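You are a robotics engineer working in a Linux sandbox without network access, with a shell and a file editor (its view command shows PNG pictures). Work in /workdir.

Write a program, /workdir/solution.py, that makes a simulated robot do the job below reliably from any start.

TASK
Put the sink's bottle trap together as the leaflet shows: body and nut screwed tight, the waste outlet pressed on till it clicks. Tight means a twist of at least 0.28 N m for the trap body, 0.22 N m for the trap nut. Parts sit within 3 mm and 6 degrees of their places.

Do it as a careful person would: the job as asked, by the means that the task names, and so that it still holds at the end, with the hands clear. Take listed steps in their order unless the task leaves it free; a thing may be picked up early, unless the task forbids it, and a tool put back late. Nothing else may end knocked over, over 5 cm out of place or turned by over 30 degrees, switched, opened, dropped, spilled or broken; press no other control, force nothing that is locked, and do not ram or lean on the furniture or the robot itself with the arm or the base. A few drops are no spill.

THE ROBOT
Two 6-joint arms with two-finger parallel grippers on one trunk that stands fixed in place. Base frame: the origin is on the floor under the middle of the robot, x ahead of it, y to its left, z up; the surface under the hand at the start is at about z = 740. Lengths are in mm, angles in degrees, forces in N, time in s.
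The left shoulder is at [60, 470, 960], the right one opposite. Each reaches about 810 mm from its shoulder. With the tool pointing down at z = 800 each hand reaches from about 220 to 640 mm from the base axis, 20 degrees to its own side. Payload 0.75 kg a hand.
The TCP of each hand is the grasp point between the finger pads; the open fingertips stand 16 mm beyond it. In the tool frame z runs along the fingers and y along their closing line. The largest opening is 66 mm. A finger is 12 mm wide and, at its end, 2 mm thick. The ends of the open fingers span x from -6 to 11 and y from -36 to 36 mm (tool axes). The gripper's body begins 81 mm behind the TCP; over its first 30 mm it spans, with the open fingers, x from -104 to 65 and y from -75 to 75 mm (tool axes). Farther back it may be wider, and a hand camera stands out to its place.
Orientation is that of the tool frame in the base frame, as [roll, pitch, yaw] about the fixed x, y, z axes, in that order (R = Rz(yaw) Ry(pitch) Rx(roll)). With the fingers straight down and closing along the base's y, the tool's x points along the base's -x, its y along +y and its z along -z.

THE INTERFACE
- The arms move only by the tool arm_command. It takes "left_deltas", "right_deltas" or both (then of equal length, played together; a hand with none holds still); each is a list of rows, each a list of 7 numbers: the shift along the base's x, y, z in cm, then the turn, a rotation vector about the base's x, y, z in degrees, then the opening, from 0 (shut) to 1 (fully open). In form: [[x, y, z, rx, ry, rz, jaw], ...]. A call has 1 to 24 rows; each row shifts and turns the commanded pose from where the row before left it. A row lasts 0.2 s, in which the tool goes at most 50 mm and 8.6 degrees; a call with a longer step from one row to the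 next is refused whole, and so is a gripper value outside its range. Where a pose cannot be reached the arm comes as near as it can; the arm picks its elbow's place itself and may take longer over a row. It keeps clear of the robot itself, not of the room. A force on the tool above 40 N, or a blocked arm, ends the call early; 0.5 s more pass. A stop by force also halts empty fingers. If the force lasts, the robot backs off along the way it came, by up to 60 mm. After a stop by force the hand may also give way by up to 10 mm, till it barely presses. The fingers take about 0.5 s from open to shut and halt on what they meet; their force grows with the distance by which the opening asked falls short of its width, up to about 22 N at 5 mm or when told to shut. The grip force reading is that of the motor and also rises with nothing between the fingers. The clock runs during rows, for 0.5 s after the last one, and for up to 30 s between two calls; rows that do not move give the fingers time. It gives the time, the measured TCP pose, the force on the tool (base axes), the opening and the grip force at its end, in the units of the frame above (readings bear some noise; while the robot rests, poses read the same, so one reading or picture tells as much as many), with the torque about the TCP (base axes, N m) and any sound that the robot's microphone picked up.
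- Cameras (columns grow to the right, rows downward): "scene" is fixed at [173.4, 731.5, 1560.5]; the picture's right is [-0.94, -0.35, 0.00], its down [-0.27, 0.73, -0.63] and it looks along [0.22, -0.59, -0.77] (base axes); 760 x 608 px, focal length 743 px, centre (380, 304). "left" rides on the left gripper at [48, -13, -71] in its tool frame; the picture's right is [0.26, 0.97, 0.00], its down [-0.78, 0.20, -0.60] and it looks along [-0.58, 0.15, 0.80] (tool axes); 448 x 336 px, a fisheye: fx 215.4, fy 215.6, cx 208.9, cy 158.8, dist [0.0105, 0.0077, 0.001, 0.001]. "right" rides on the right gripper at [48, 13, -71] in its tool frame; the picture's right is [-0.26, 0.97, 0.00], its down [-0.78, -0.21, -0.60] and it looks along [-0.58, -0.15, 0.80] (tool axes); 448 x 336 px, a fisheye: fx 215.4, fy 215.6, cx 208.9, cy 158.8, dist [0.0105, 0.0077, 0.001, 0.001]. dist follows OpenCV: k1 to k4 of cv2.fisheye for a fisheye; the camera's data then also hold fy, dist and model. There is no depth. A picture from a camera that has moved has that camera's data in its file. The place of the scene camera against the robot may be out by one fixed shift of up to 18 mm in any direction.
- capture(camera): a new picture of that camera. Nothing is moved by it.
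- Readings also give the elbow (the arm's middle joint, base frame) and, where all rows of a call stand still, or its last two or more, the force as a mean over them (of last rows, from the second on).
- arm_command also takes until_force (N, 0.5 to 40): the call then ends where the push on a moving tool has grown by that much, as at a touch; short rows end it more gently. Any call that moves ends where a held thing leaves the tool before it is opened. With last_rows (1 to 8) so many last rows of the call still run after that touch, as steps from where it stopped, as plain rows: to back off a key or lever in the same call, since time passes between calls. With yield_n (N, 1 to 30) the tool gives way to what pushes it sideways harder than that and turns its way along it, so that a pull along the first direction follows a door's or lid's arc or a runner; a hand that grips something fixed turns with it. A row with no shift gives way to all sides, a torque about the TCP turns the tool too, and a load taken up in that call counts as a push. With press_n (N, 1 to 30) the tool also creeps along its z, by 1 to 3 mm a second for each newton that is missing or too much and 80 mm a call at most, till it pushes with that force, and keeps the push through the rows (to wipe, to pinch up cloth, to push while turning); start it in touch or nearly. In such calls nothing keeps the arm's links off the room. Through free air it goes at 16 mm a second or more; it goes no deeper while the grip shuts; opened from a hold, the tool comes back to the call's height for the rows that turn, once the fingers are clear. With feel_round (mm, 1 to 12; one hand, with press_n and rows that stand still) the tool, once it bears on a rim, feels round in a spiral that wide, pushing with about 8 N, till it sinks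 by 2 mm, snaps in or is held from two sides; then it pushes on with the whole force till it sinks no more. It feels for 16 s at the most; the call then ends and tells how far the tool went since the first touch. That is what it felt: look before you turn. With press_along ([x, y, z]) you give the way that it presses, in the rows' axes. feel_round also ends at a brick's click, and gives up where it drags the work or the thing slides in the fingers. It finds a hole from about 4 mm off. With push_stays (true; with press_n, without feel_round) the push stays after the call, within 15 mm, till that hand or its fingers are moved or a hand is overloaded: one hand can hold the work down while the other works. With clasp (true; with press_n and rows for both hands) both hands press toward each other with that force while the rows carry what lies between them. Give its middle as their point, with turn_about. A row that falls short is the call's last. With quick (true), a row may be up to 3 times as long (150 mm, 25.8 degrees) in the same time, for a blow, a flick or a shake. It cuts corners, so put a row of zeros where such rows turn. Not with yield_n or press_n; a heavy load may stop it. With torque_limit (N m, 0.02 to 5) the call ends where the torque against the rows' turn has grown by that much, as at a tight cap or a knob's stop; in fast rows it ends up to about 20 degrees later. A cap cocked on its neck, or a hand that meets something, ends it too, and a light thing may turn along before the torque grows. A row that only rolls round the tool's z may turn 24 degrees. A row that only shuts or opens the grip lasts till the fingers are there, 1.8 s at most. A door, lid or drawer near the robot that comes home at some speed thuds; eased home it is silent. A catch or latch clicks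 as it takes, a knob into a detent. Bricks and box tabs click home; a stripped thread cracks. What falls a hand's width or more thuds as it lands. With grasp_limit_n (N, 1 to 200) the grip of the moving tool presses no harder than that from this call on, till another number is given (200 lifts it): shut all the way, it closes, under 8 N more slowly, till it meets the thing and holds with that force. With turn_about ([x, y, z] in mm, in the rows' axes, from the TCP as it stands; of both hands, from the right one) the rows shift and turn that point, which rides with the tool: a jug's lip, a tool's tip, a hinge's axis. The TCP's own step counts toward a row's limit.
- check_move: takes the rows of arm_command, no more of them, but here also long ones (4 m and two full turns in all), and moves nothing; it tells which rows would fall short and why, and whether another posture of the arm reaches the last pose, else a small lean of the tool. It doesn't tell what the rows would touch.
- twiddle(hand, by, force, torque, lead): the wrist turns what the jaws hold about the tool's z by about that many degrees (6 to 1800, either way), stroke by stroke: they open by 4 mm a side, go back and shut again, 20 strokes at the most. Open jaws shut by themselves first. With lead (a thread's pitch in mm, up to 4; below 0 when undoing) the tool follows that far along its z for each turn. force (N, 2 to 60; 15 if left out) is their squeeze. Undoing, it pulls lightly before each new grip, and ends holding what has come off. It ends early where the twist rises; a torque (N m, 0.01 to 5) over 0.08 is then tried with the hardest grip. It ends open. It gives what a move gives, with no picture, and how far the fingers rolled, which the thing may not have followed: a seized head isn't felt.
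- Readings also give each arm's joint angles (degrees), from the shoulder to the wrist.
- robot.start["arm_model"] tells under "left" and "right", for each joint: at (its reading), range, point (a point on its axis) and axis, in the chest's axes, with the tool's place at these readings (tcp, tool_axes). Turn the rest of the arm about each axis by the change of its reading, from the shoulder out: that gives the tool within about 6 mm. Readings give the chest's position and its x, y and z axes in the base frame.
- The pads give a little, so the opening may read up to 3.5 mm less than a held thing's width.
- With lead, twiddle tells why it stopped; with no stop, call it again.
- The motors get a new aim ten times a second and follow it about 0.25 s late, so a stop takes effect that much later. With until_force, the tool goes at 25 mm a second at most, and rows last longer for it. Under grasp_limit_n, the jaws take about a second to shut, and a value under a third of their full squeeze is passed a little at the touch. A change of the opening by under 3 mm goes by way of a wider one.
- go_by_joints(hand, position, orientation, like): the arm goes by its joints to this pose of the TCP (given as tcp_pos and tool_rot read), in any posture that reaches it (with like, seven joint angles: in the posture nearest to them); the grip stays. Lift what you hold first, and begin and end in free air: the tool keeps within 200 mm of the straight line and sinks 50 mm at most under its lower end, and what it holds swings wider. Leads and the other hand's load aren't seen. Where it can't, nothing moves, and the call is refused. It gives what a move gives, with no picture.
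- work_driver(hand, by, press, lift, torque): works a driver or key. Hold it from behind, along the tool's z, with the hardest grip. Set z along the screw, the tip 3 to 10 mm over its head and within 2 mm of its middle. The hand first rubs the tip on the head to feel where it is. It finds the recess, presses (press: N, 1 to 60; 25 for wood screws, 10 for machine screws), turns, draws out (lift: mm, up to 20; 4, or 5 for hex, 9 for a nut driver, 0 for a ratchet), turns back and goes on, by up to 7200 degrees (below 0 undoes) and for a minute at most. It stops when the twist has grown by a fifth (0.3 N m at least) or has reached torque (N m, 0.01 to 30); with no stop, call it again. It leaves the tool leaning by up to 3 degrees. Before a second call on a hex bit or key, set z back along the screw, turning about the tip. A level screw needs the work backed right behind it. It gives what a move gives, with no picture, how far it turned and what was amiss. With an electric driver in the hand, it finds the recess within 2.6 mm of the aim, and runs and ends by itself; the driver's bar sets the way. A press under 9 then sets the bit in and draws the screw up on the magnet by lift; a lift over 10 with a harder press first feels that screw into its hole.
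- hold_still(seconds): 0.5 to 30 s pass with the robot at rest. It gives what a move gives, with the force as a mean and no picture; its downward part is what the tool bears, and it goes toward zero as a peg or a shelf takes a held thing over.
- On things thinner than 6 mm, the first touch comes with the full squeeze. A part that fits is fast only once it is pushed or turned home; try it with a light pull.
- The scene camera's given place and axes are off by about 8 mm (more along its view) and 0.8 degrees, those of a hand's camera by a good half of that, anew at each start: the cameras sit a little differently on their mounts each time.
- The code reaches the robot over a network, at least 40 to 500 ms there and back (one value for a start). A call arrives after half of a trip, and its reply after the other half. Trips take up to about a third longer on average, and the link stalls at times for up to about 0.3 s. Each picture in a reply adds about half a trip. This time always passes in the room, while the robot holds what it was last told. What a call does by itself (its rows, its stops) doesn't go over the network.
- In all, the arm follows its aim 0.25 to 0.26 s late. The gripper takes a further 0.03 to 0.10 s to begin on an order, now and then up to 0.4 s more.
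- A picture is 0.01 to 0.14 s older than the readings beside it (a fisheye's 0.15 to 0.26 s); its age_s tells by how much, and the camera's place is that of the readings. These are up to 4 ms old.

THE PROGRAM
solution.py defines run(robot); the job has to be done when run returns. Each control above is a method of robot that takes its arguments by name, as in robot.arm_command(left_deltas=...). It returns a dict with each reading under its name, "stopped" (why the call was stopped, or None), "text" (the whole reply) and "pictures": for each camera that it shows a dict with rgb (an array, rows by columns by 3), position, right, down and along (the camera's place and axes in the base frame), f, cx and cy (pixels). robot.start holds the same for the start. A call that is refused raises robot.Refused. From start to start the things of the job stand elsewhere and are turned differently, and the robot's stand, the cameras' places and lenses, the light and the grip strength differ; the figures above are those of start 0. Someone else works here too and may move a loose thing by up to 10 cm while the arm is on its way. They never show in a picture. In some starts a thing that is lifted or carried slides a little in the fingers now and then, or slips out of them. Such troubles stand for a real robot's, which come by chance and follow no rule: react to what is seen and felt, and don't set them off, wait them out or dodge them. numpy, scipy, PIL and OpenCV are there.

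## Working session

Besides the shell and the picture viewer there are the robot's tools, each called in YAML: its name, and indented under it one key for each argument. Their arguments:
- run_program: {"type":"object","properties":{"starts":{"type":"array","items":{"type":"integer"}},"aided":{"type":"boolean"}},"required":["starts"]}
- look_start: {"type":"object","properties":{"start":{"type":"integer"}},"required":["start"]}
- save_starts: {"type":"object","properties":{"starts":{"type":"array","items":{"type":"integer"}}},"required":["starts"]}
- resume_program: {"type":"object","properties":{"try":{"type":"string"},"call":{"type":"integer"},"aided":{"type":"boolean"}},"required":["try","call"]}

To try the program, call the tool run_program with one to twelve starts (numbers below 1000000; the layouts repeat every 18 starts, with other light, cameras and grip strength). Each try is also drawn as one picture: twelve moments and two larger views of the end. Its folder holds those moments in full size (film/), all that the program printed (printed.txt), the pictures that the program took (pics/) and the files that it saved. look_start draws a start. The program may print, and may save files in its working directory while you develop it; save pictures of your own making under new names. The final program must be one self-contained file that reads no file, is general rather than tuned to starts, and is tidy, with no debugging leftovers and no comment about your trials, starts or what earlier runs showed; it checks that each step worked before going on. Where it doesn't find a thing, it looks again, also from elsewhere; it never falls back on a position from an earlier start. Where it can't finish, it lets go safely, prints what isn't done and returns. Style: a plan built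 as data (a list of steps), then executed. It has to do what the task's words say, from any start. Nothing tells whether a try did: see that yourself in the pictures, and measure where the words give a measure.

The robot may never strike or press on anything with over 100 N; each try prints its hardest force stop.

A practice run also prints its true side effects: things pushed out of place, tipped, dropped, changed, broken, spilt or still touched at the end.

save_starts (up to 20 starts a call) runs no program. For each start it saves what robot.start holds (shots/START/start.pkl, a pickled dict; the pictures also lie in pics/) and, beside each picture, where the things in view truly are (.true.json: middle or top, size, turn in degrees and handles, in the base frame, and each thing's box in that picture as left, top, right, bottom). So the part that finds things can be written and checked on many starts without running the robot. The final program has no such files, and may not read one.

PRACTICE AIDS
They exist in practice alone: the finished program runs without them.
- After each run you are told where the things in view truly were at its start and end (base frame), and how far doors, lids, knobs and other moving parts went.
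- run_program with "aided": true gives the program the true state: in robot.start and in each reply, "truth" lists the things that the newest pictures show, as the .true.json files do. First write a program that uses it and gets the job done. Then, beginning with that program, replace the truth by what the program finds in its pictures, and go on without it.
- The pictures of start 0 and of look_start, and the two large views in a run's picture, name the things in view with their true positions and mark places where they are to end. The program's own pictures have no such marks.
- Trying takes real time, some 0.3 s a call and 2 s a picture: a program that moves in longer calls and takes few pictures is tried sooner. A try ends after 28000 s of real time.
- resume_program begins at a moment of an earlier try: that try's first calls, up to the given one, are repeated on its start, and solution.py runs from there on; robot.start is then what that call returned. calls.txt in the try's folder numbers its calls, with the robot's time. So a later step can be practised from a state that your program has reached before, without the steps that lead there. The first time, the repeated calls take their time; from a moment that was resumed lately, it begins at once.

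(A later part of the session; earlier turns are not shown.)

```bash
cd /workdir && wc -l src/*.py dev/*.py
```

```text
    14 src/00_head.py
    74 src/10_geometry.py
   225 src/20_arm.py
    84 src/30_shapes.py
    25 src/31_profiles.py
    14 src/32_parts.py
   239 src/40_vision.py
   113 src/45_spotting.py
    61 src/50_rig.py
   124 src/55_bench.py
   282 src/60_handling.py
   278 src/70_assembly.py
    17 src/90_plan.py
    45 dev/ba2.py
     5 dev/build.py
   139 dev/core.py
   155 dev/exp.py
    56 dev/hooks.py
    14 dev/kin.py
    10 dev/layouts.py
    18 dev/ld.py
    41 dev/lib0.py
    12 dev/main.py
    15 dev/mkdata.py
    15 dev/plot.py
    16 dev/replay.py
    13 dev/sv.py
    12 dev/t5.py
    16 dev/t6.py
    22 dev/t7.py
    15 dev/t8.py
    17 dev/tile.py
    11 dev/vv.py
  2197 total
```

```bash
cd /workdir && cat src/00_head.py src/10_geometry.py src/20_arm.py
```

```text
"""Assembles the sink's bottle trap with two arms, guided by the hand cameras.

Lengths are in mm and angles in degrees; poses are 4 x 4 matrices in the base frame.
"""
from collections import namedtuple
from itertools import product

import cv2
import numpy as np
from scipy.spatial.transform import Rotation


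class Failed(Exception):
    """A step did not work out."""
# ---------------------------------------------------------------- geometry

UP = np.array([0.0, 0.0, 1.0])
norm = np.linalg.norm
inv = np.linalg.inv


def unit(v):
    return v / np.maximum(norm(v, axis=-1, keepdims=True), 1e-9)


def turn(x=0.0, y=0.0, z=0.0):
    """The pose that turns by a rotation vector."""
    pose = np.eye(4)
    pose[:3, :3] = cv2.Rodrigues(np.radians([float(x), y, z]))[0]
    return pose


def shift(x=0.0, y=0.0, z=0.0):
    pose = np.eye(4)
    pose[:3, 3] = x, y, z
    return pose


def turn_of(pose):
    return Rotation.from_matrix(pose[:3, :3]).as_rotvec(degrees=True)


def apply(pose, points):
    return np.asarray(points, float) @ pose[:3, :3].T + pose[:3, 3]


def on_axis(pose, height):
    return pose[:3, 3] + height * pose[:3, 2]


def nudged(pose, change, pivot):
    """The pose turned by change[:3] about a point, then shifted by change[3:]."""
    move = turn(*change[:3])
    move[:3, 3] = pivot - move[:3, :3] @ pivot + change[3:]
    return move @ pose


def swing(a, b):
    """The smallest rotation vector that takes direction a to direction b."""
    axis = np.cross(a, b)
    return unit(axis) * np.degrees(np.arctan2(norm(axis), a @ b))


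def bearing(v):
    return np.degrees(np.arctan2(v[1], v[0]))


def wrap(angle):
    return (angle + 180.0) % 360.0 - 180.0


def tool_pose(point, heading, tilt=0.0):
    """Fingers down, their closing line level and across the heading, tips tilted toward it."""
    return shift(*point) @ turn(z=heading) @ turn(y=180.0 - tilt)


def solve(residuals, x, spread, scale, rounds=2):
    """Robust least squares for x, which is expected within spread of zero.

    residuals(x) gives errors and their weights. Returns x and its information matrix.
    """
    for _ in range(rounds):
        r, weight = residuals(x)
        slopes = np.stack([(residuals(x + 0.01 * e)[0] - r) / 0.01 for e in np.eye(len(x))], 1)
        weight = weight / (1 + (r / scale) ** 2)
        info = slopes.T @ (slopes * weight[:, None]) + np.diag(spread ** -2.0)
        x = x - np.linalg.solve(info, slopes.T @ (r * weight) + x / spread ** 2)
    return x, info
# ---------------------------------------------------------------- the arms

UPPER_ARM = np.array([59.55, 0.0, 300.0])
FOREARM, HAND, WRIST_REACH = 300.0, 199.75, 596.0
JOINT_LOW = np.array([-170, -95, 24, -80, -100, -170])
JOINT_HIGH = np.array([170, 66, 170, 80, 122, 170])
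JOINT_PLAY = np.array([0.22, 0.78, 0.42, 0.14, 0.2, 0.32])
JOINT_SAG = np.array([0.0, -0.7, -0.35, 0.0, -0.1, 0.0])
MAX_OPENING = 66.0
TIPS, ON_AXIS = np.array([2.5, 0.0, 16.0]), np.array([0.0, 0.0, 16.0])


class Arm:
    """One arm, steered in joint space so that the play of each joint can be taken up."""

    def __init__(self, rig, side):
        self.rig, self.side = rig, side
        start = rig.robot.start
        model = start["arm_model"][side]
        self.shoulder = np.add(model["point"][1], start["chest position"])
        self.sense = np.sign(model["axis"][0][2])
        self.offset = np.zeros(6)
        self.sag = JOINT_SAG.copy()
        self.opening = MAX_OPENING
        self.mount = None
        self.load = self.grip = None
        self.read(start)
        self.aim = self.joints + self.sag

    def read(self, reply):
        side = self.side
        self.reading = shift(*reply[side + "_tcp_pos"])
        self.reading[:3, :3] = Rotation.from_euler("xyz", reply[side + "_tool_rot"], degrees=True).as_matrix()
        angles = np.delete(reply[side + "_joint angles"], 2)
        self.joints = angles + 0.7 * np.clip(self.inverse(self.reading) - angles, -0.15, 0.15)
        self.width = reply[side + "_gripper_width"]
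        self.force = np.array(reply.get(side + "_mean force", reply[side + "_force"]))
        self.moment = np.array(reply[side + "_moment"])

    def links(self, q):
        """The frames of the upper arm, the forearm and the tool."""
        s = self.sense
        upper = shift(*self.shoulder) @ turn(z=s * q[0]) @ turn(y=q[1])
        fore = upper @ shift(*UPPER_ARM) @ turn(y=q[2]) @ turn(z=s * q[3])
        return upper, fore, fore @ shift(z=FOREARM) @ turn(y=q[4]) @ turn(z=s * q[5]) @ shift(z=HAND)

    def forward(self, q):
        return self.links(q)[2]

    def inverse(self, pose):
        wrist = on_axis(pose, -HAND) - self.shoulder
        d, a, b = norm(wrist), norm(UPPER_ARM), FOREARM
        lean = np.degrees(np.arccos(wrist[2] / d) - np.arccos(np.clip((d * d + a * a - b * b) / (2 * d * a), -1, 1)))
        bend = np.degrees(np.arccos(np.clip((d * d - a * a - b * b) / (2 * a * b), -1, 1)))
        crook = np.degrees(np.arctan2(UPPER_ARM[0], UPPER_ARM[2]))
        rest = (turn(z=bearing(wrist)) @ turn(y=lean + bend)).T @ pose
        roll = wrap(2 * bearing(rest[:, 2])) / 2
        rest = turn(z=-roll) @ rest
        pitch, spin = bearing((rest[2, 2], rest[0, 2])), bearing((rest[1, 1], rest[1, 0]))
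        s = self.sense
        return np.array([s * bearing(wrist), lean - crook, bend + crook, s * roll, pitch, s * spin])

    def jacobian(self, q, point):
        """Turn (rows 0-2) and shift (rows 3-5) of a point on the tool for a degree of each joint."""
        upper, fore, tool = self.links(q)
        s, wrist = self.sense, on_axis(fore, FOREARM)
        axes = np.array([s * UP, upper[:3, 1], upper[:3, 1], s * fore[:3, 2], fore[:3, 1], s * tool[:3, 2]])
        through = np.array([self.shoulder, self.shoulder, fore[:3, 3], wrist, wrist, wrist])
        return np.vstack([axes.T, np.radians(np.cross(axes, point - through)).T])

    @property
    def pose(self):
        """Where the tool is, with the calibrated joint offsets."""
        return self.forward(self.joints + self.offset)

    def joints_for(self, pose):
        return self.inverse(pose) - self.offset

    def slack(self, pose):
        """How many degrees the joints keep from their ends at this pose."""
        q = self.joints_for(pose)
        return min((q - JOINT_LOW).min(), (JOINT_HIGH - q).min())

    def heading_to(self, point):
        return bearing(point[:2] - self.shoulder[:2])

    def reach_to(self, points):
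        return norm(points[..., :2] - self.shoulder[:2], axis=-1)

    def within_reach(self, pose):
        """The pose, drawn toward the shoulder as far as the arm's length demands."""
        wrist = on_axis(pose, -HAND) - self.shoulder
        excess = norm(wrist[:2]) - np.sqrt(WRIST_REACH ** 2 - wrist[2] ** 2)
        return shift(*-unit(wrist[:2]) * max(excess, 0)) @ pose

    def swung_up(self, pose, point, gap):
        """The pose from which the shoulder alone lowers a point of the tool by this gap."""
        q = self.inverse(pose)
        q[1] += gap / self.jacobian(q, apply(pose, point))[5, 1]
        return self.forward(q)

    def play(self, q):
        return JOINT_PLAY * [1, np.clip(self.reach_to(self.forward(q)[:3, 3]) / 490, 0.5, 1.2), 1, 1, 1, 1]

    def rows(self, aims):
        poses = [self.forward(q) for q in (self.aim, *aims)]
        return [[*((b[:3, 3] - a[:3, 3]) / 10).tolist(), *turn_of(b @ inv(a)).tolist(),
                 float(self.opening / MAX_OPENING)] for a, b in zip(poses, poses[1:])]

    def allows(self, poses):
        """Whether the robot would let the tool go through these poses."""
        corners = [self.aim] + [self.joints_for(pose) + self.sag for pose in poses]
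        aims = [q for a, b in zip(corners, corners[1:]) for q in np.linspace(a, b, 24 // len(poses) + 1)[1:]]
        try:
            return "every row is in reach" in self.rig.robot.check_move(**{self.side + "_deltas": self.rows(aims)})["text"]
        except self.rig.robot.Refused:
            return False

    def send(self, aims):
        """Commands these joint aims, one row each."""
        rows = self.rows(aims)
        #D q0 = self.joints
        for first in range(0, len(rows), 24):
            reply = self.rig.call("arm_command", **{self.side + "_deltas": rows[first:first + 24]})
            if reply["stopped"] or "out of reach" in reply["text"]:
                self.aim = self.joints + (0 if reply["stopped"] else self.sag)
                raise Failed(f"the {self.side} arm stopped short: {reply['stopped'] or 'out of reach'}")
        #D moves(self, q0, aims)
        self.aim = np.array(aims[-1])

    def follow(self, path, step=35.0, learn=True):
        """Leads the joints along a path; each aim runs ahead of its joint by that joint's play."""
        start = before = self.joints
        lead, aims = self.aim - before, [self.aim]
        way = np.zeros(6)
        for q in path:
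            moving = np.abs(q - before) > 0.12
            way = np.where(moving, np.sign(q - before), way)
            before = np.where(moving, q, before)
            lead = np.where(moving, self.sag + way * self.play(q), lead)
            a, b = self.forward(aims[-1]), self.forward(q + lead)
            count = int(max(norm(b[:3, 3] - a[:3, 3]) / step, norm(turn_of(b @ inv(a))) / 8.0)) + 1
            aims.extend(np.linspace(aims[-1], q + lead, count + 1)[1:])
        self.send(aims[1:] + aims[-1:])
        if learn:
            seen = self.aim - self.joints - way * self.play(self.joints)
            self.sag += 0.4 * (seen - self.sag) * (np.abs(self.joints - start) > 1.0)

    def line(self, goal, step=30.0, learn=True):
        """Moves the tool straight to a pose, by about step mm a row."""
        now = self.pose
        change = np.r_[turn_of(goal @ inv(now)), goal[:3, 3] - now[:3, 3]]
        count = int(max(norm(change[3:]) / step, norm(change[:3]) / 6.5)) + 1
        self.follow([self.joints_for(nudged(now, change * (k + 1) / count, now[:3, 3])) for k in range(count)],
                    45.0, learn)

    def settle(self, goal, point=TIPS, within=0.8, gap=None):
        """Creeps to a pose till a point of the tool is within so many mm of its place.

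        With a gap, the shoulder rests and the aim is a pose about that much higher, from which it can sink there.
        """
        for _ in range(8):
            at = apply(self.pose, point)
            slopes = self.jacobian(self.joints + self.offset, at)
            miss = np.r_[turn_of(goal @ inv(self.pose)), apply(goal, point) - at]
            if gap:
                arc = np.r_[slopes[:5, 1] / slopes[5, 1], 0]
                slopes, miss = slopes - np.outer(arc, slopes[5]), miss - arc * miss[5]
                slopes[:, 1], miss[5] = 0, np.clip(miss[5] + gap, -2, 4)
            weight = 1 / np.array([1.6, 1.6, 5, within, within, 3 if gap else within])
            miss *= weight
            if max(norm(miss[:3]), norm(miss[3:5]), abs(miss[5])) <= 1:
                break
            change = self.fewest_joints(weight[:, None] * slopes, miss)
            way, play = np.sign(change), self.play(self.joints)
            lead = np.clip(way * (self.aim - self.joints - self.sag), play - 0.12, play + 0.7)
            aim = np.where(way != 0, self.joints + self.sag + way * lead + 0.8 * change, self.aim)
            self.send(np.linspace(self.aim, aim, 4)[1:])
        #D say('    settle', _, miss / weight)

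    @staticmethod
    def fewest_joints(slopes, miss):
        """A joint change that removes the miss and leaves alone the joints that hardly help."""
        best = (np.inf, None)
        for choice in range(1, 64):
            used = (choice >> np.arange(6)) & 1
            part = slopes * used
            change = np.linalg.solve(part.T @ part + 0.1 * np.eye(6), part.T @ miss) * used
            cost = norm(part @ change - miss) ** 2 + 0.1 * norm(change) ** 2 + 0.12 * used.sum()
            best = min(best, (cost, change), key=lambda option: option[0])
        return best[1]

    def sink(self, depth):
        """Lowers the tool by the shoulder alone, which leaves the other joints where they are."""
        slope = self.jacobian(self.joints, self.pose[:3, 3])[5, 1]
        first, last = self.aim.copy(), self.aim.copy()
        first[1] = max(first[1], self.joints[1] + self.sag[1] + self.play(self.joints)[1] - 0.1)
        last[1] = first[1] - max(depth, 0) / slope
        self.send([(self.aim + first) / 2, *np.linspace(first, last, int(max(depth, 0) / 1.5) + 2)])

    def press(self, force, till=None):
        """Bears down from the shoulder with this force, or till that sound; the other joints keep their angles."""
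        held = self.joints
        for _ in range(14):
            missing = force - self.force[2]
            #D say('    press', self.force, apply(self.pose, TIPS), 'lag', self.aim - self.joints)
            if missing < 1.5 or till and till in self.rig.heard:
                break
            aim = self.aim + 0.7 * (held - self.joints) * (0, 0, 1, 0, 1, 0)
            aim[1] += min(0.1 * missing, 0.6)
            self.send([(self.aim + aim) / 2, aim, aim, aim])

    def ease(self):
        """Stops pushing and twisting."""
        aim = self.joints + self.sag
        self.send([(self.aim + aim) / 2, aim, aim])

    def roll(self, by):
        """Turns the wrist alone; a positive angle is clockwise from above."""
        aim = self.aim + self.sense * by * np.eye(6)[5]
        self.send([*np.linspace(self.aim, aim, int(abs(by) / 20) + 2)[1:], aim, aim])

    def set_jaws(self, opening):
        self.opening = min(opening, MAX_OPENING)
        self.send([self.aim] * 2)
```

```bash
cd /workdir && cat src/30_shapes.py src/31_profiles.py src/32_parts.py src/40_vision.py
```

```text
# ---------------------------------------------------------------- shapes of the parts

AIR, WHITE, BLACK, RED, STEEL = range(5)


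def colour_steps():
    """The step in (red, green, blue, least of them) that shows going from one stuff to another."""
    grey, white = (1 / 3, 1 / 3, 1 / 3, 0), (0, 0, 0, 1)
    steps = np.zeros((5, 5, 4))
    for a, b, step in [(AIR, WHITE, white), (BLACK, WHITE, white), (RED, WHITE, white), (BLACK, AIR, grey),
                       (BLACK, STEEL, grey), (RED, AIR, (-0.25, 1, 0, 0)), (BLACK, RED, (1, 0, 0, 0))]:
        steps[a, b], steps[b, a] = step, np.negative(step)
    return steps


COLOUR_STEPS = colour_steps()


class Solid:
    """A solid of revolution.

    Each corner of its profile is (radius, height, stuff of the next side, how plainly the edge shows).
    """

    def __init__(self, profile, place=np.eye(4)):
        self.profile = np.array(profile, float)
        self.place = place
        self.corners = self.profile[:, :2]
        self.sides = np.roll(self.corners, -1, 0) - self.corners
        self.stuff = self.profile[:, 2].astype(int)
        self.radius, self.height = self.corners.max(0)
        self.middle = (self.height + self.corners[:, 1].min()) / 2
        self.bound = np.hypot(self.radius, self.height - self.middle)
        wall = np.vstack([np.linspace(corner, corner + side, int(side[1] / 12) + 2)
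                          for corner, side in zip(self.corners, self.sides) if side[1] > 0])
        self.skin = np.array([(r * np.cos(a), r * np.sin(a), z) for r, z in wall for a in np.arange(0, 6.2, np.pi / 6)])

    def hit(self, eye, rays):
        """Distance to the surface and the stuff there along each ray, in the solid's frame."""
        rise = np.where(np.abs(self.sides[:, 1]) < 1e-3, 1e-3, self.sides[:, 1])
        flare = self.sides[:, 0] / rise
        r0, r1 = self.corners[:, 0] + flare * (eye[2] - self.corners[:, 1]), flare * rays[:, 2:]
        a = (rays[:, :2] ** 2).sum(1)[:, None] - r1 ** 2
        b = (rays[:, :2] @ eye[:2])[:, None] - r0 * r1
        c = eye[:2] @ eye[:2] - r0 ** 2
        with np.errstate(invalid="ignore", divide="ignore"):
            root = np.sqrt(b * b - a * c)
            depth = np.stack([(-b - root) / a, (-b + root) / a])
            share = (eye[2] + depth * rays[:, 2:] - self.corners[:, 1]) / rise
            depth = np.where((share >= 0) & (share <= 1) & (depth > 0), depth, np.inf).min(0)
        return depth.min(1), self.stuff[depth.argmin(1)]

    def lines(self, eye, gap):
        """Points, tangents and weights along the rims and the contours seen from the eye."""
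        marks = []
        away = max(np.hypot(eye[0], eye[1]), 1e-6)
        for (r, z, _, weight), (dr, dz) in zip(self.profile, self.sides):
            if weight > 0:
                a = np.linspace(0, 2 * np.pi, int(np.clip(2 * np.pi * r / gap, 12, 120)), endpoint=False)
                c, s, one = np.cos(a), np.sin(a), np.ones_like(a)
                marks.append(np.stack([r * c, r * s, z * one, -s, c, 0 * one, weight * one], 1))
            graze = (r + dr / dz * (eye[2] - z)) / away if dz > 2 else 1.0
            if abs(graze) < 1:
                count = int(max(1, dz / gap * away / np.hypot(away, eye[2] - z)))
                u, one = (np.arange(count) + 0.5) / count, np.ones(count)
                for a in np.arctan2(eye[1], eye[0]) + np.arccos(graze) * np.array([1, -1]):
                    c, s = np.cos(a) * one, np.sin(a) * one
                    marks.append(np.stack([(r + u * dr) * c, (r + u * dr) * s, z + u * dz,
                                           dr * c, dr * s, dz * one, one], 1))
        marks = np.vstack(marks)
        return marks[:, :3], unit(marks[:, 3:6]), marks[:, 6]


def first_hit(placed, rays):
    """Depth and stuff along camera rays among (solid, pose in the camera's frame) pairs."""
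    depth, stuff = np.full(len(rays), np.inf), np.zeros(len(rays), int)
    for solid, pose in placed:
        centre = on_axis(pose, solid.middle)
        near = np.flatnonzero(centre @ centre - (rays @ centre) ** 2 < solid.bound ** 2 + 1)
        if len(near):
            d, s = solid.hit(-pose[:3, 3] @ pose[:3, :3], rays[near] @ pose[:3, :3])
            closer = d < depth[near]
            depth[near[closer]], stuff[near[closer]] = d[closer], s[closer]
    return depth, stuff
FAINT = 0.01
SHAPES = {
    "cup": [Solid([(0, 0, WHITE, 0), (28.8, 0, WHITE, FAINT), (28.8, 50.3, WHITE, 0.5), (24.3, 50.3, WHITE, 0.5),
                   (24.3, 65.8, WHITE, 0.5), (21.8, 65.8, WHITE, 1.5), (21.8, 4, WHITE, 0), (0, 4, WHITE, 0)])],
    "seal": [Solid([(25.6, 0.6, BLACK, FAINT), (29.2, 0.6, BLACK, FAINT), (29.2, 3, BLACK, FAINT),
                    (25.6, 3, BLACK, FAINT)])],
    "body": [Solid([(25.6, 0, WHITE, FAINT), (29.2, 0, WHITE, FAINT), (29.2, 21, WHITE, 0.5), (27.3, 21, WHITE, FAINT),
                    (27.3, 60, WHITE, 0.3), (19.9, 68.5, WHITE, 0.3), (19.9, 83.8, WHITE, 0.5),
                    (16.4, 83.8, WHITE, 1.5), (16.4, 20, WHITE, 0), (25.6, 20, WHITE, 0)]),
             Solid([(13.7, 20, WHITE, 0), (16.5, 20, WHITE, 0), (16.5, 58, WHITE, 1), (13.7, 58, WHITE, 1)],
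                   shift(z=41) @ turn(y=90))],
    "pipe": [Solid([(13.6, 0, WHITE, 0), (15.8, 0, WHITE, FAINT), (15.8, 88.7, BLACK, 1), (15.8, 95.7, WHITE, 1),
                    (15.8, 99.5, WHITE, 0.5), (13.6, 99.5, WHITE, 1.5)])],
    "washer": [Solid([(16.4, 0.6, RED, FAINT), (19.8, 0.6, RED, FAINT), (19.8, 7.9, RED, 0.5), (16.4, 7.9, RED, 0.5)])],
    "nut": [Solid([(20.8, 0, WHITE, FAINT), (24.3, 0, WHITE, FAINT), (24.3, 23.4, WHITE, 0.5), (16.6, 23.4, WHITE, 2),
                   (16.6, 21.5, WHITE, FAINT), (20.8, 21.5, WHITE, 0)])],
    "outlet": [Solid([(17, 0, WHITE, FAINT), (19.9, 0, WHITE, FAINT), (19.9, 17.8, STEEL, FAINT),
                      (26.5, 24.2, STEEL, FAINT), (26.5, 39.5, STEEL, FAINT), (29.5, 39.5, STEEL, FAINT),
                      (29.5, 41.5, STEEL, 0.5), (24.9, 42.7, STEEL, 1.5), (23.1, 24.3, STEEL, 0.5),
                      (18.9, 19.1, STEEL, 0.7), (11.8, 18.7, STEEL, 0.7), (11.8, 16.8, STEEL, FAINT),
                      (17, 16.8, WHITE, 0)])],
    "sieve": [Solid([(0, 0, STEEL, 0), (18.1, 0, STEEL, FAINT), (21.5, 6.1, STEEL, FAINT), (21.8, 16, STEEL, 0.5),
                     (19.8, 16.3, STEEL, 0.5), (19.8, 7, STEEL, 0), (17.1, 3.2, STEEL, 0.3), (2.4, 3.2, STEEL, 0),
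                     (2.4, 25.4, STEEL, 0), (6.3, 25.4, STEEL, 0.5), (6.3, 36.5, STEEL, 1), (0, 36.5, STEEL, 0)])],
}
# grip: height of the fingertips on the part; width: its width there;
# ahead: how far beyond the stack it is held for the camera to see past it;
# ring: inner and outer radius, height and stuff of the ring by which it is spotted.
Part = namedtuple("Part", "grip width ahead ring")
PARTS = {
    "cup": Part(38, 57, 0, (21.8, 24.3, 65.8, WHITE)),
    "seal": Part(-1.5, 57.5, -20, (25.6, 29.2, 2, BLACK)),
    "body": Part(72, 38.7, 42, (16.4, 19.9, 83.8, WHITE)),
    "pipe": Part(72, 30.8, 20, (13.6, 15.8, 99.5, WHITE)),
    "washer": Part(2, 38.3, 10, (16.4, 19.8, 5, RED)),
    "nut": Part(9, 47.5, 22, (16.6, 24.3, 23.4, WHITE)),
    "outlet": Part(35, 59, 25, (24.9, 29.5, 42, STEEL)),
    "sieve": Part(28, 12.6, 12, (19.8, 21.8, 16, STEEL)),
}
# ---------------------------------------------------------------- pictures

# Straight edges of a finger: two ends (y from the pad), the way out of the finger, sample count.
FINGER_EDGES = [
    ((-1.24, 0.03, 15.19), (-23.43, 6.12, -46.85), (-1, 0, 0), 30),
    ((-1.10, -0.03, 15.50), (5.73, 0.04, 15.89), (0, -1, 0.3), 8),
    ((8.50, 1.95, 16.38), (14.31, 14.09, -12.23), (1, 0, 0), 24),
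    ((5.87, 2.79, -16.94), (9.98, 6.45, -42.21), (-1, 0, 0), 12),
    ((10.42, 6.47, -43.59), (19.18, 7.41, -52.94), (0, 0, -1), 8),
    ((-0.92, 7.21, -56.17), (15.72, 7.78, -56.00), (0, 0, 1), 8),
    ((-18.25, 7.62, -59.65), (-18.25, 7.62, -65.49), (-1, 0, 0), 4),
]
# Corners of the convex pieces of a finger.
FINGER_PIECES = [
    [(-1.2, 0, 15.6), (7.5, 0, 16), (8.5, 2, 16.4), (-1.2, 2, 15.6),
     (-26.5, 7, -56), (-20, 25, -56), (21, 26, -44), (19, 6.5, -44)],
    [(x, y, z) for x, z in ((19, -42), (26.5, -49), (27, -57), (19, -62)) for y in (7, 25)],
    [(x, y, z) for x in (-18.3, 21) for y in (7.6, 25) for z in (-50, -68)],
]
WOOD, BLUE = 0.11, -0.07
Edges = namedtuple("Edges", "points pixels normals steps weights")


def on_finger(points, width, sign):
    return (np.asarray(points, float) + (0, width / 2, 0)) * (1, sign, 1)


def sample(image, pixels, mode=cv2.INTER_LINEAR):
    pixels = pixels.astype(np.float32)
    return cv2.remap(image, pixels[..., 0], pixels[..., 1], mode, borderMode=cv2.BORDER_CONSTANT)


class View:
    """A hand camera's picture with the camera's pose."""

    def __init__(self, picture):
        self.focal = np.array([picture["f"], picture["fy"]])
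        self.centre = np.array([picture["cx"], picture["cy"]])
        self.lens = np.r_[np.asarray(picture["dist"])[::-1], 1.0]
        axes = np.array([picture["right"], picture["down"], picture["along"]]).T
        self.pose = shift(*picture["position"]) @ turn(*turn_of(axes))
        self.arm, self.joints, self.warmth, self.around = None, None, None, []
        smooth = cv2.GaussianBlur(picture["rgb"].astype(np.float32), (0, 0), 0.6)
        self.image = np.dstack([smooth, smooth.min(2)])
        rows, columns = smooth.shape[:2]
        v, u = np.mgrid[:rows, :columns]
        inside = (u > 1) & (v > 1) & (u < columns - 2) & (v < rows - 2)
        self.clear = (inside & (np.hypot(u - self.centre[0], v - self.centre[1]) < 1.12 * self.focal[0])).astype(np.uint8)

    def project(self, points):
        """Pixels of points given in the camera's frame."""
        off = np.maximum(np.hypot(points[..., 0], points[..., 1]), 1e-9)
        angle = np.arctan2(off, points[..., 2])
        return self.centre + self.focal * points[..., :2] * (angle * np.polyval(self.lens, angle ** 2) / off)[..., None]

    def pixels(self, points):
        return self.project(apply(inv(self.pose), points))

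    def shows(self, pixels):
        return sample(self.clear, pixels, cv2.INTER_NEAREST) > 0

    def hide(self, corners, margin=2):
        """Marks what a convex body covers as unusable."""
        share = np.linspace(0, 1, 7)[:, None, None, None]
        points = apply(inv(self.pose), (corners[:, None] * share + corners[None] * (1 - share)).reshape(-1, 3))
        points = points[unit(points)[:, 2] > 0.2]
        if len(points) > 2:
            hull = cv2.convexHull(np.round(self.project(points)).astype(np.int32))
            cv2.fillConvexPoly(self.clear, hull, 0)
            cv2.polylines(self.clear, [hull], True, 0, 2 * margin)

    def judge_colours(self, grey):
        """Sets warmth, red against blue, with the pixels marked in grey taken as neutral."""
        rgb = self.image[..., :3] + 1
        rgb = rgb / np.median(rgb[grey] / rgb[grey].mean(1, keepdims=True), 0)
        self.warmth = (rgb[..., 0] - rgb[..., 2]) / (rgb.sum(2) + 30)

    def normals(self, points, tangents, outward):
        """Pixels of edge points (camera's frame) and the picture's directions across the edge."""
        pixels = self.project(points)
        along = unit(self.project(points + 0.1 * tangents) - pixels)
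        across = np.stack([-along[:, 1], along[:, 0]], 1)
        return pixels, across * np.sign((across * (self.project(points + 0.1 * outward) - pixels)).sum(1))[:, None]

    def edges(self, thing, others=(), gap=2.5):
        """The edges of a thing that this view should show, about gap pixels apart."""
        to_camera = inv(self.pose)
        own = thing.placed(to_camera)
        lines = []
        for solid, pose in own:
            spacing = gap * norm(on_axis(pose, solid.middle)) / self.focal[0]
            points, tangents, weights = solid.lines(inv(pose)[:3, 3], spacing)
            lines.append(np.c_[apply(pose, points), tangents @ pose[:3, :3].T, weights])
        lines = np.vstack(lines)
        lines = lines[self.shows(self.project(lines[None, :, :3]))[0]]
        points, tangents, weights = lines[:, :3], lines[:, 3:6], lines[:, 6]
        side, distance = unit(np.cross(points, tangents)), norm(points, axis=1)
        beside = [points + side * s for s in (-0.03, 0.03, -0.005 * distance[:, None], 0.005 * distance[:, None])]
        scene = own + [pair for other in (*others, *self.around) if other is not thing
                       for pair in other.placed(to_camera)]
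        depth, stuff = (a.reshape(4, -1) for a in first_hit(scene, unit(np.vstack(beside))))
        weights = np.where(stuff[0] != stuff[1], 1.0, 0.5 * weights)
        keep = ((depth[:2].max(0) > distance - 0.7) & (stuff[:2] == stuff[2:]).all(0) & stuff[:2].any(0)
                & (weights > FAINT))
        pixels, normals = self.normals(points[keep], tangents[keep], side[keep])
        steps = COLOUR_STEPS[stuff[0], stuff[1]]
        against_room = unit(points) @ self.pose[2, :3] > -0.65
        steps[against_room & (stuff[:2].max(0) == WHITE)] = 0
        return Edges(apply(inv(thing.pose) @ self.pose, points[keep]), pixels, normals, steps[keep], weights[keep])

    def contrast(self, pixels, normals, steps, span, mode=cv2.INTER_LINEAR):
        """The colour step across edges: signed where its kind is known, else its size."""
        step = sample(self.image, pixels + span * normals, mode) - sample(self.image, pixels - span * normals, mode)
        size = np.sqrt((step[..., :3] ** 2).mean(-1))
        return np.where(steps.any(-1), (step * steps).sum(-1), 0.8 * size) * self.shows(pixels)

    def match(self, edges, reach):
        """For each edge point, how far along its normal the picture's edge lies, and how sure that is."""
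        offsets = np.arange(-2.2 * reach - 0.8, 2.2 * reach + 0.81, 0.4)
        normals = edges.normals[:, None]
        spots = edges.pixels[:, None] + normals * offsets[:, None]
        step = np.maximum(self.contrast(spots, normals, edges.steps[:, None], 0.8, cv2.INTER_CUBIC), 0)
        inner, usable = step[:, 1:-1], self.shows(spots)
        peak = (inner >= step[:, :-2]) & (inner > step[:, 2:]) & usable[:, :-2] & usable[:, 2:]
        sure = peak * inner / (inner + 12)
        best = (sure * np.exp(-0.5 * (offsets[1:-1] / reach) ** 2)).argmax(1)
        row = np.arange(len(best))
        a, b, c = step[row, best], step[row, best + 1], step[row, best + 2]
        between = np.clip(0.5 * (a - c) / np.minimum(a - 2 * b + c, -1e-6), -0.5, 0.5)
        return offsets[best + 1] + 0.4 * between, sure[row, best]


def grid(*spans):
    """All points of a box; each span is (half size, spacing)."""
    axes = [np.arange(-(half // step), half // step + 1) * float(step) for half, step in spans]
    return np.stack(np.meshgrid(*axes, indexing="ij"), -1).reshape(-1, len(spans))


def find_mount(view, tool, width):
    """The camera's pose in the tool frame, from the outline of the open fingers; and how well it fits."""
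    lines = np.vstack([np.c_[on_finger(np.linspace(a, b, count), width, sign),
                             np.tile(np.r_[np.subtract(b, a), out] * (1, sign, 1, 1, sign, 1), (count, 1))]
                       for sign in (1, -1) for a, b, out, count in FINGER_EDGES])
    points, tangents, outward = lines[:, :3], unit(lines[:, 3:6]), lines[:, 6:]
    given = inv(tool) @ view.pose

    def mount(x):
        return nudged(given, x, given[:3, 3])

    def edges(x):
        axes = mount(x)[:3, :3]
        pixels, normals = view.normals(apply(inv(mount(x)), points), tangents @ axes, outward @ axes)
        return Edges(points, pixels, normals, np.tile(COLOUR_STEPS[BLACK, AIR], (len(points), 1)), None)

    first = edges(np.zeros(6))
    shifts = grid((14, 1), (14, 1), (14, 2))
    spots = view.project(apply(inv(given), points[None, ::2] - shifts[:, None]))
    score = np.clip(view.contrast(spots, first.normals[::2], first.steps[::2], 3.0), -15, 40).sum(1)
    x = np.r_[0, 0, 0, shifts[score.argmax()]]
    for reach in (3, 2, 1.5, 1):
        now = edges(x)
        offset, sure = view.match(now, reach)
        seen = now.pixels + now.normals * offset[:, None]
        x, _ = solve(lambda x: (((view.project(apply(inv(mount(x)), points)) - seen) * now.normals).sum(1),
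                                4 * sure ** 2), x, np.repeat([0.4, 5.0], 3), 0.3 * reach)
    return mount(x), np.mean((np.abs(offset) < 0.8) & (sure > 0.3))


class Thing:
    """A part, or several that sit together, as one rigid shape with a pose."""

    def __init__(self, solids, pose):
        self.solids = solids
        self.pose = pose

    def placed(self, frame):
        return [(solid, frame @ self.pose @ place) for solid, place in self.solids]

    def skin(self):
        return np.vstack([apply(pose, solid.skin) for solid, pose in self.placed(np.eye(4))])


def solids_of(name, place=np.eye(4)):
    return [(solid, place @ solid.place) for solid in SHAPES[name]]


def search(view, thing, shifts, others=(), span=1.5):
    """How well the thing's edges meet the picture's for each of these shifts (0 to 1)."""
    edges = view.edges(thing, others, 3.0)
    if len(edges.points) < 12:
        return np.zeros(len(shifts))
    points, _, normals, steps, weights = (a[::len(a) // 120 + 1] for a in edges)
    spots = view.pixels(apply(thing.pose, points)[None] + shifts[:, None])
    step = view.contrast(spots, normals, steps, span)
    return np.maximum(step / (np.abs(step) + 20), -0.2) @ weights / weights.sum()


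def agreement(view, thing, others=()):
    """The share of the thing's expected edges that the picture bears out, and their number."""
    edges = view.edges(thing, others)
    if len(edges.points) < 12:
        return 0.0, 0.0
    offset, sure = view.match(edges, 2.0)
    found = np.exp(-0.5 * offset ** 2) * np.clip(sure / 0.45, 0, 1) ** 2
    return np.average(found, weights=edges.weights), edges.weights.sum()


def fit(views, things, free, others=(), reaches=(3, 2, 1.4, 1)):
    """Adjusts poses till the things' edges lie on those in the pictures.

    free lists (thing or view, frame, spread): the turn and shift, in that frame, that each may be off by.
    Returns the covariance of these changes.
    """
    first = [inv(frame) @ item.pose for item, frame, _ in free]
    spread = np.concatenate([s for _, _, s in free]).astype(float)
    x, info = np.zeros(len(spread)), np.diag(spread ** -2.0)

    def place(x):
        for (item, frame, _), pose, change in zip(free, first, x.reshape(-1, 6)):
            item.pose = frame @ shift(*change[3:]) @ turn(*change[:3]) @ pose

    def residuals(x):
        place(x)
        return np.concatenate([((view.project(apply(inv(view.pose) @ thing.pose, edges.points)) - seen)
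                                * edges.normals).sum(1) for view, thing, edges, seen in matches]), weights

    for reach in reaches:
        matches, weights = [], np.zeros(0)
        for view in views:
            for thing in things:
                edges = view.edges(thing, [*things, *others])
                if len(edges.points):
                    offset, sure = view.match(edges, reach)
                    matches.append((view, thing, edges, edges.pixels + edges.normals * offset[:, None]))
                    weights = np.r_[weights, edges.weights * sure ** 2]
        if matches:
            x, info = solve(residuals, x, spread, 0.5 * reach)
            place(x)
    return inv(info)
```

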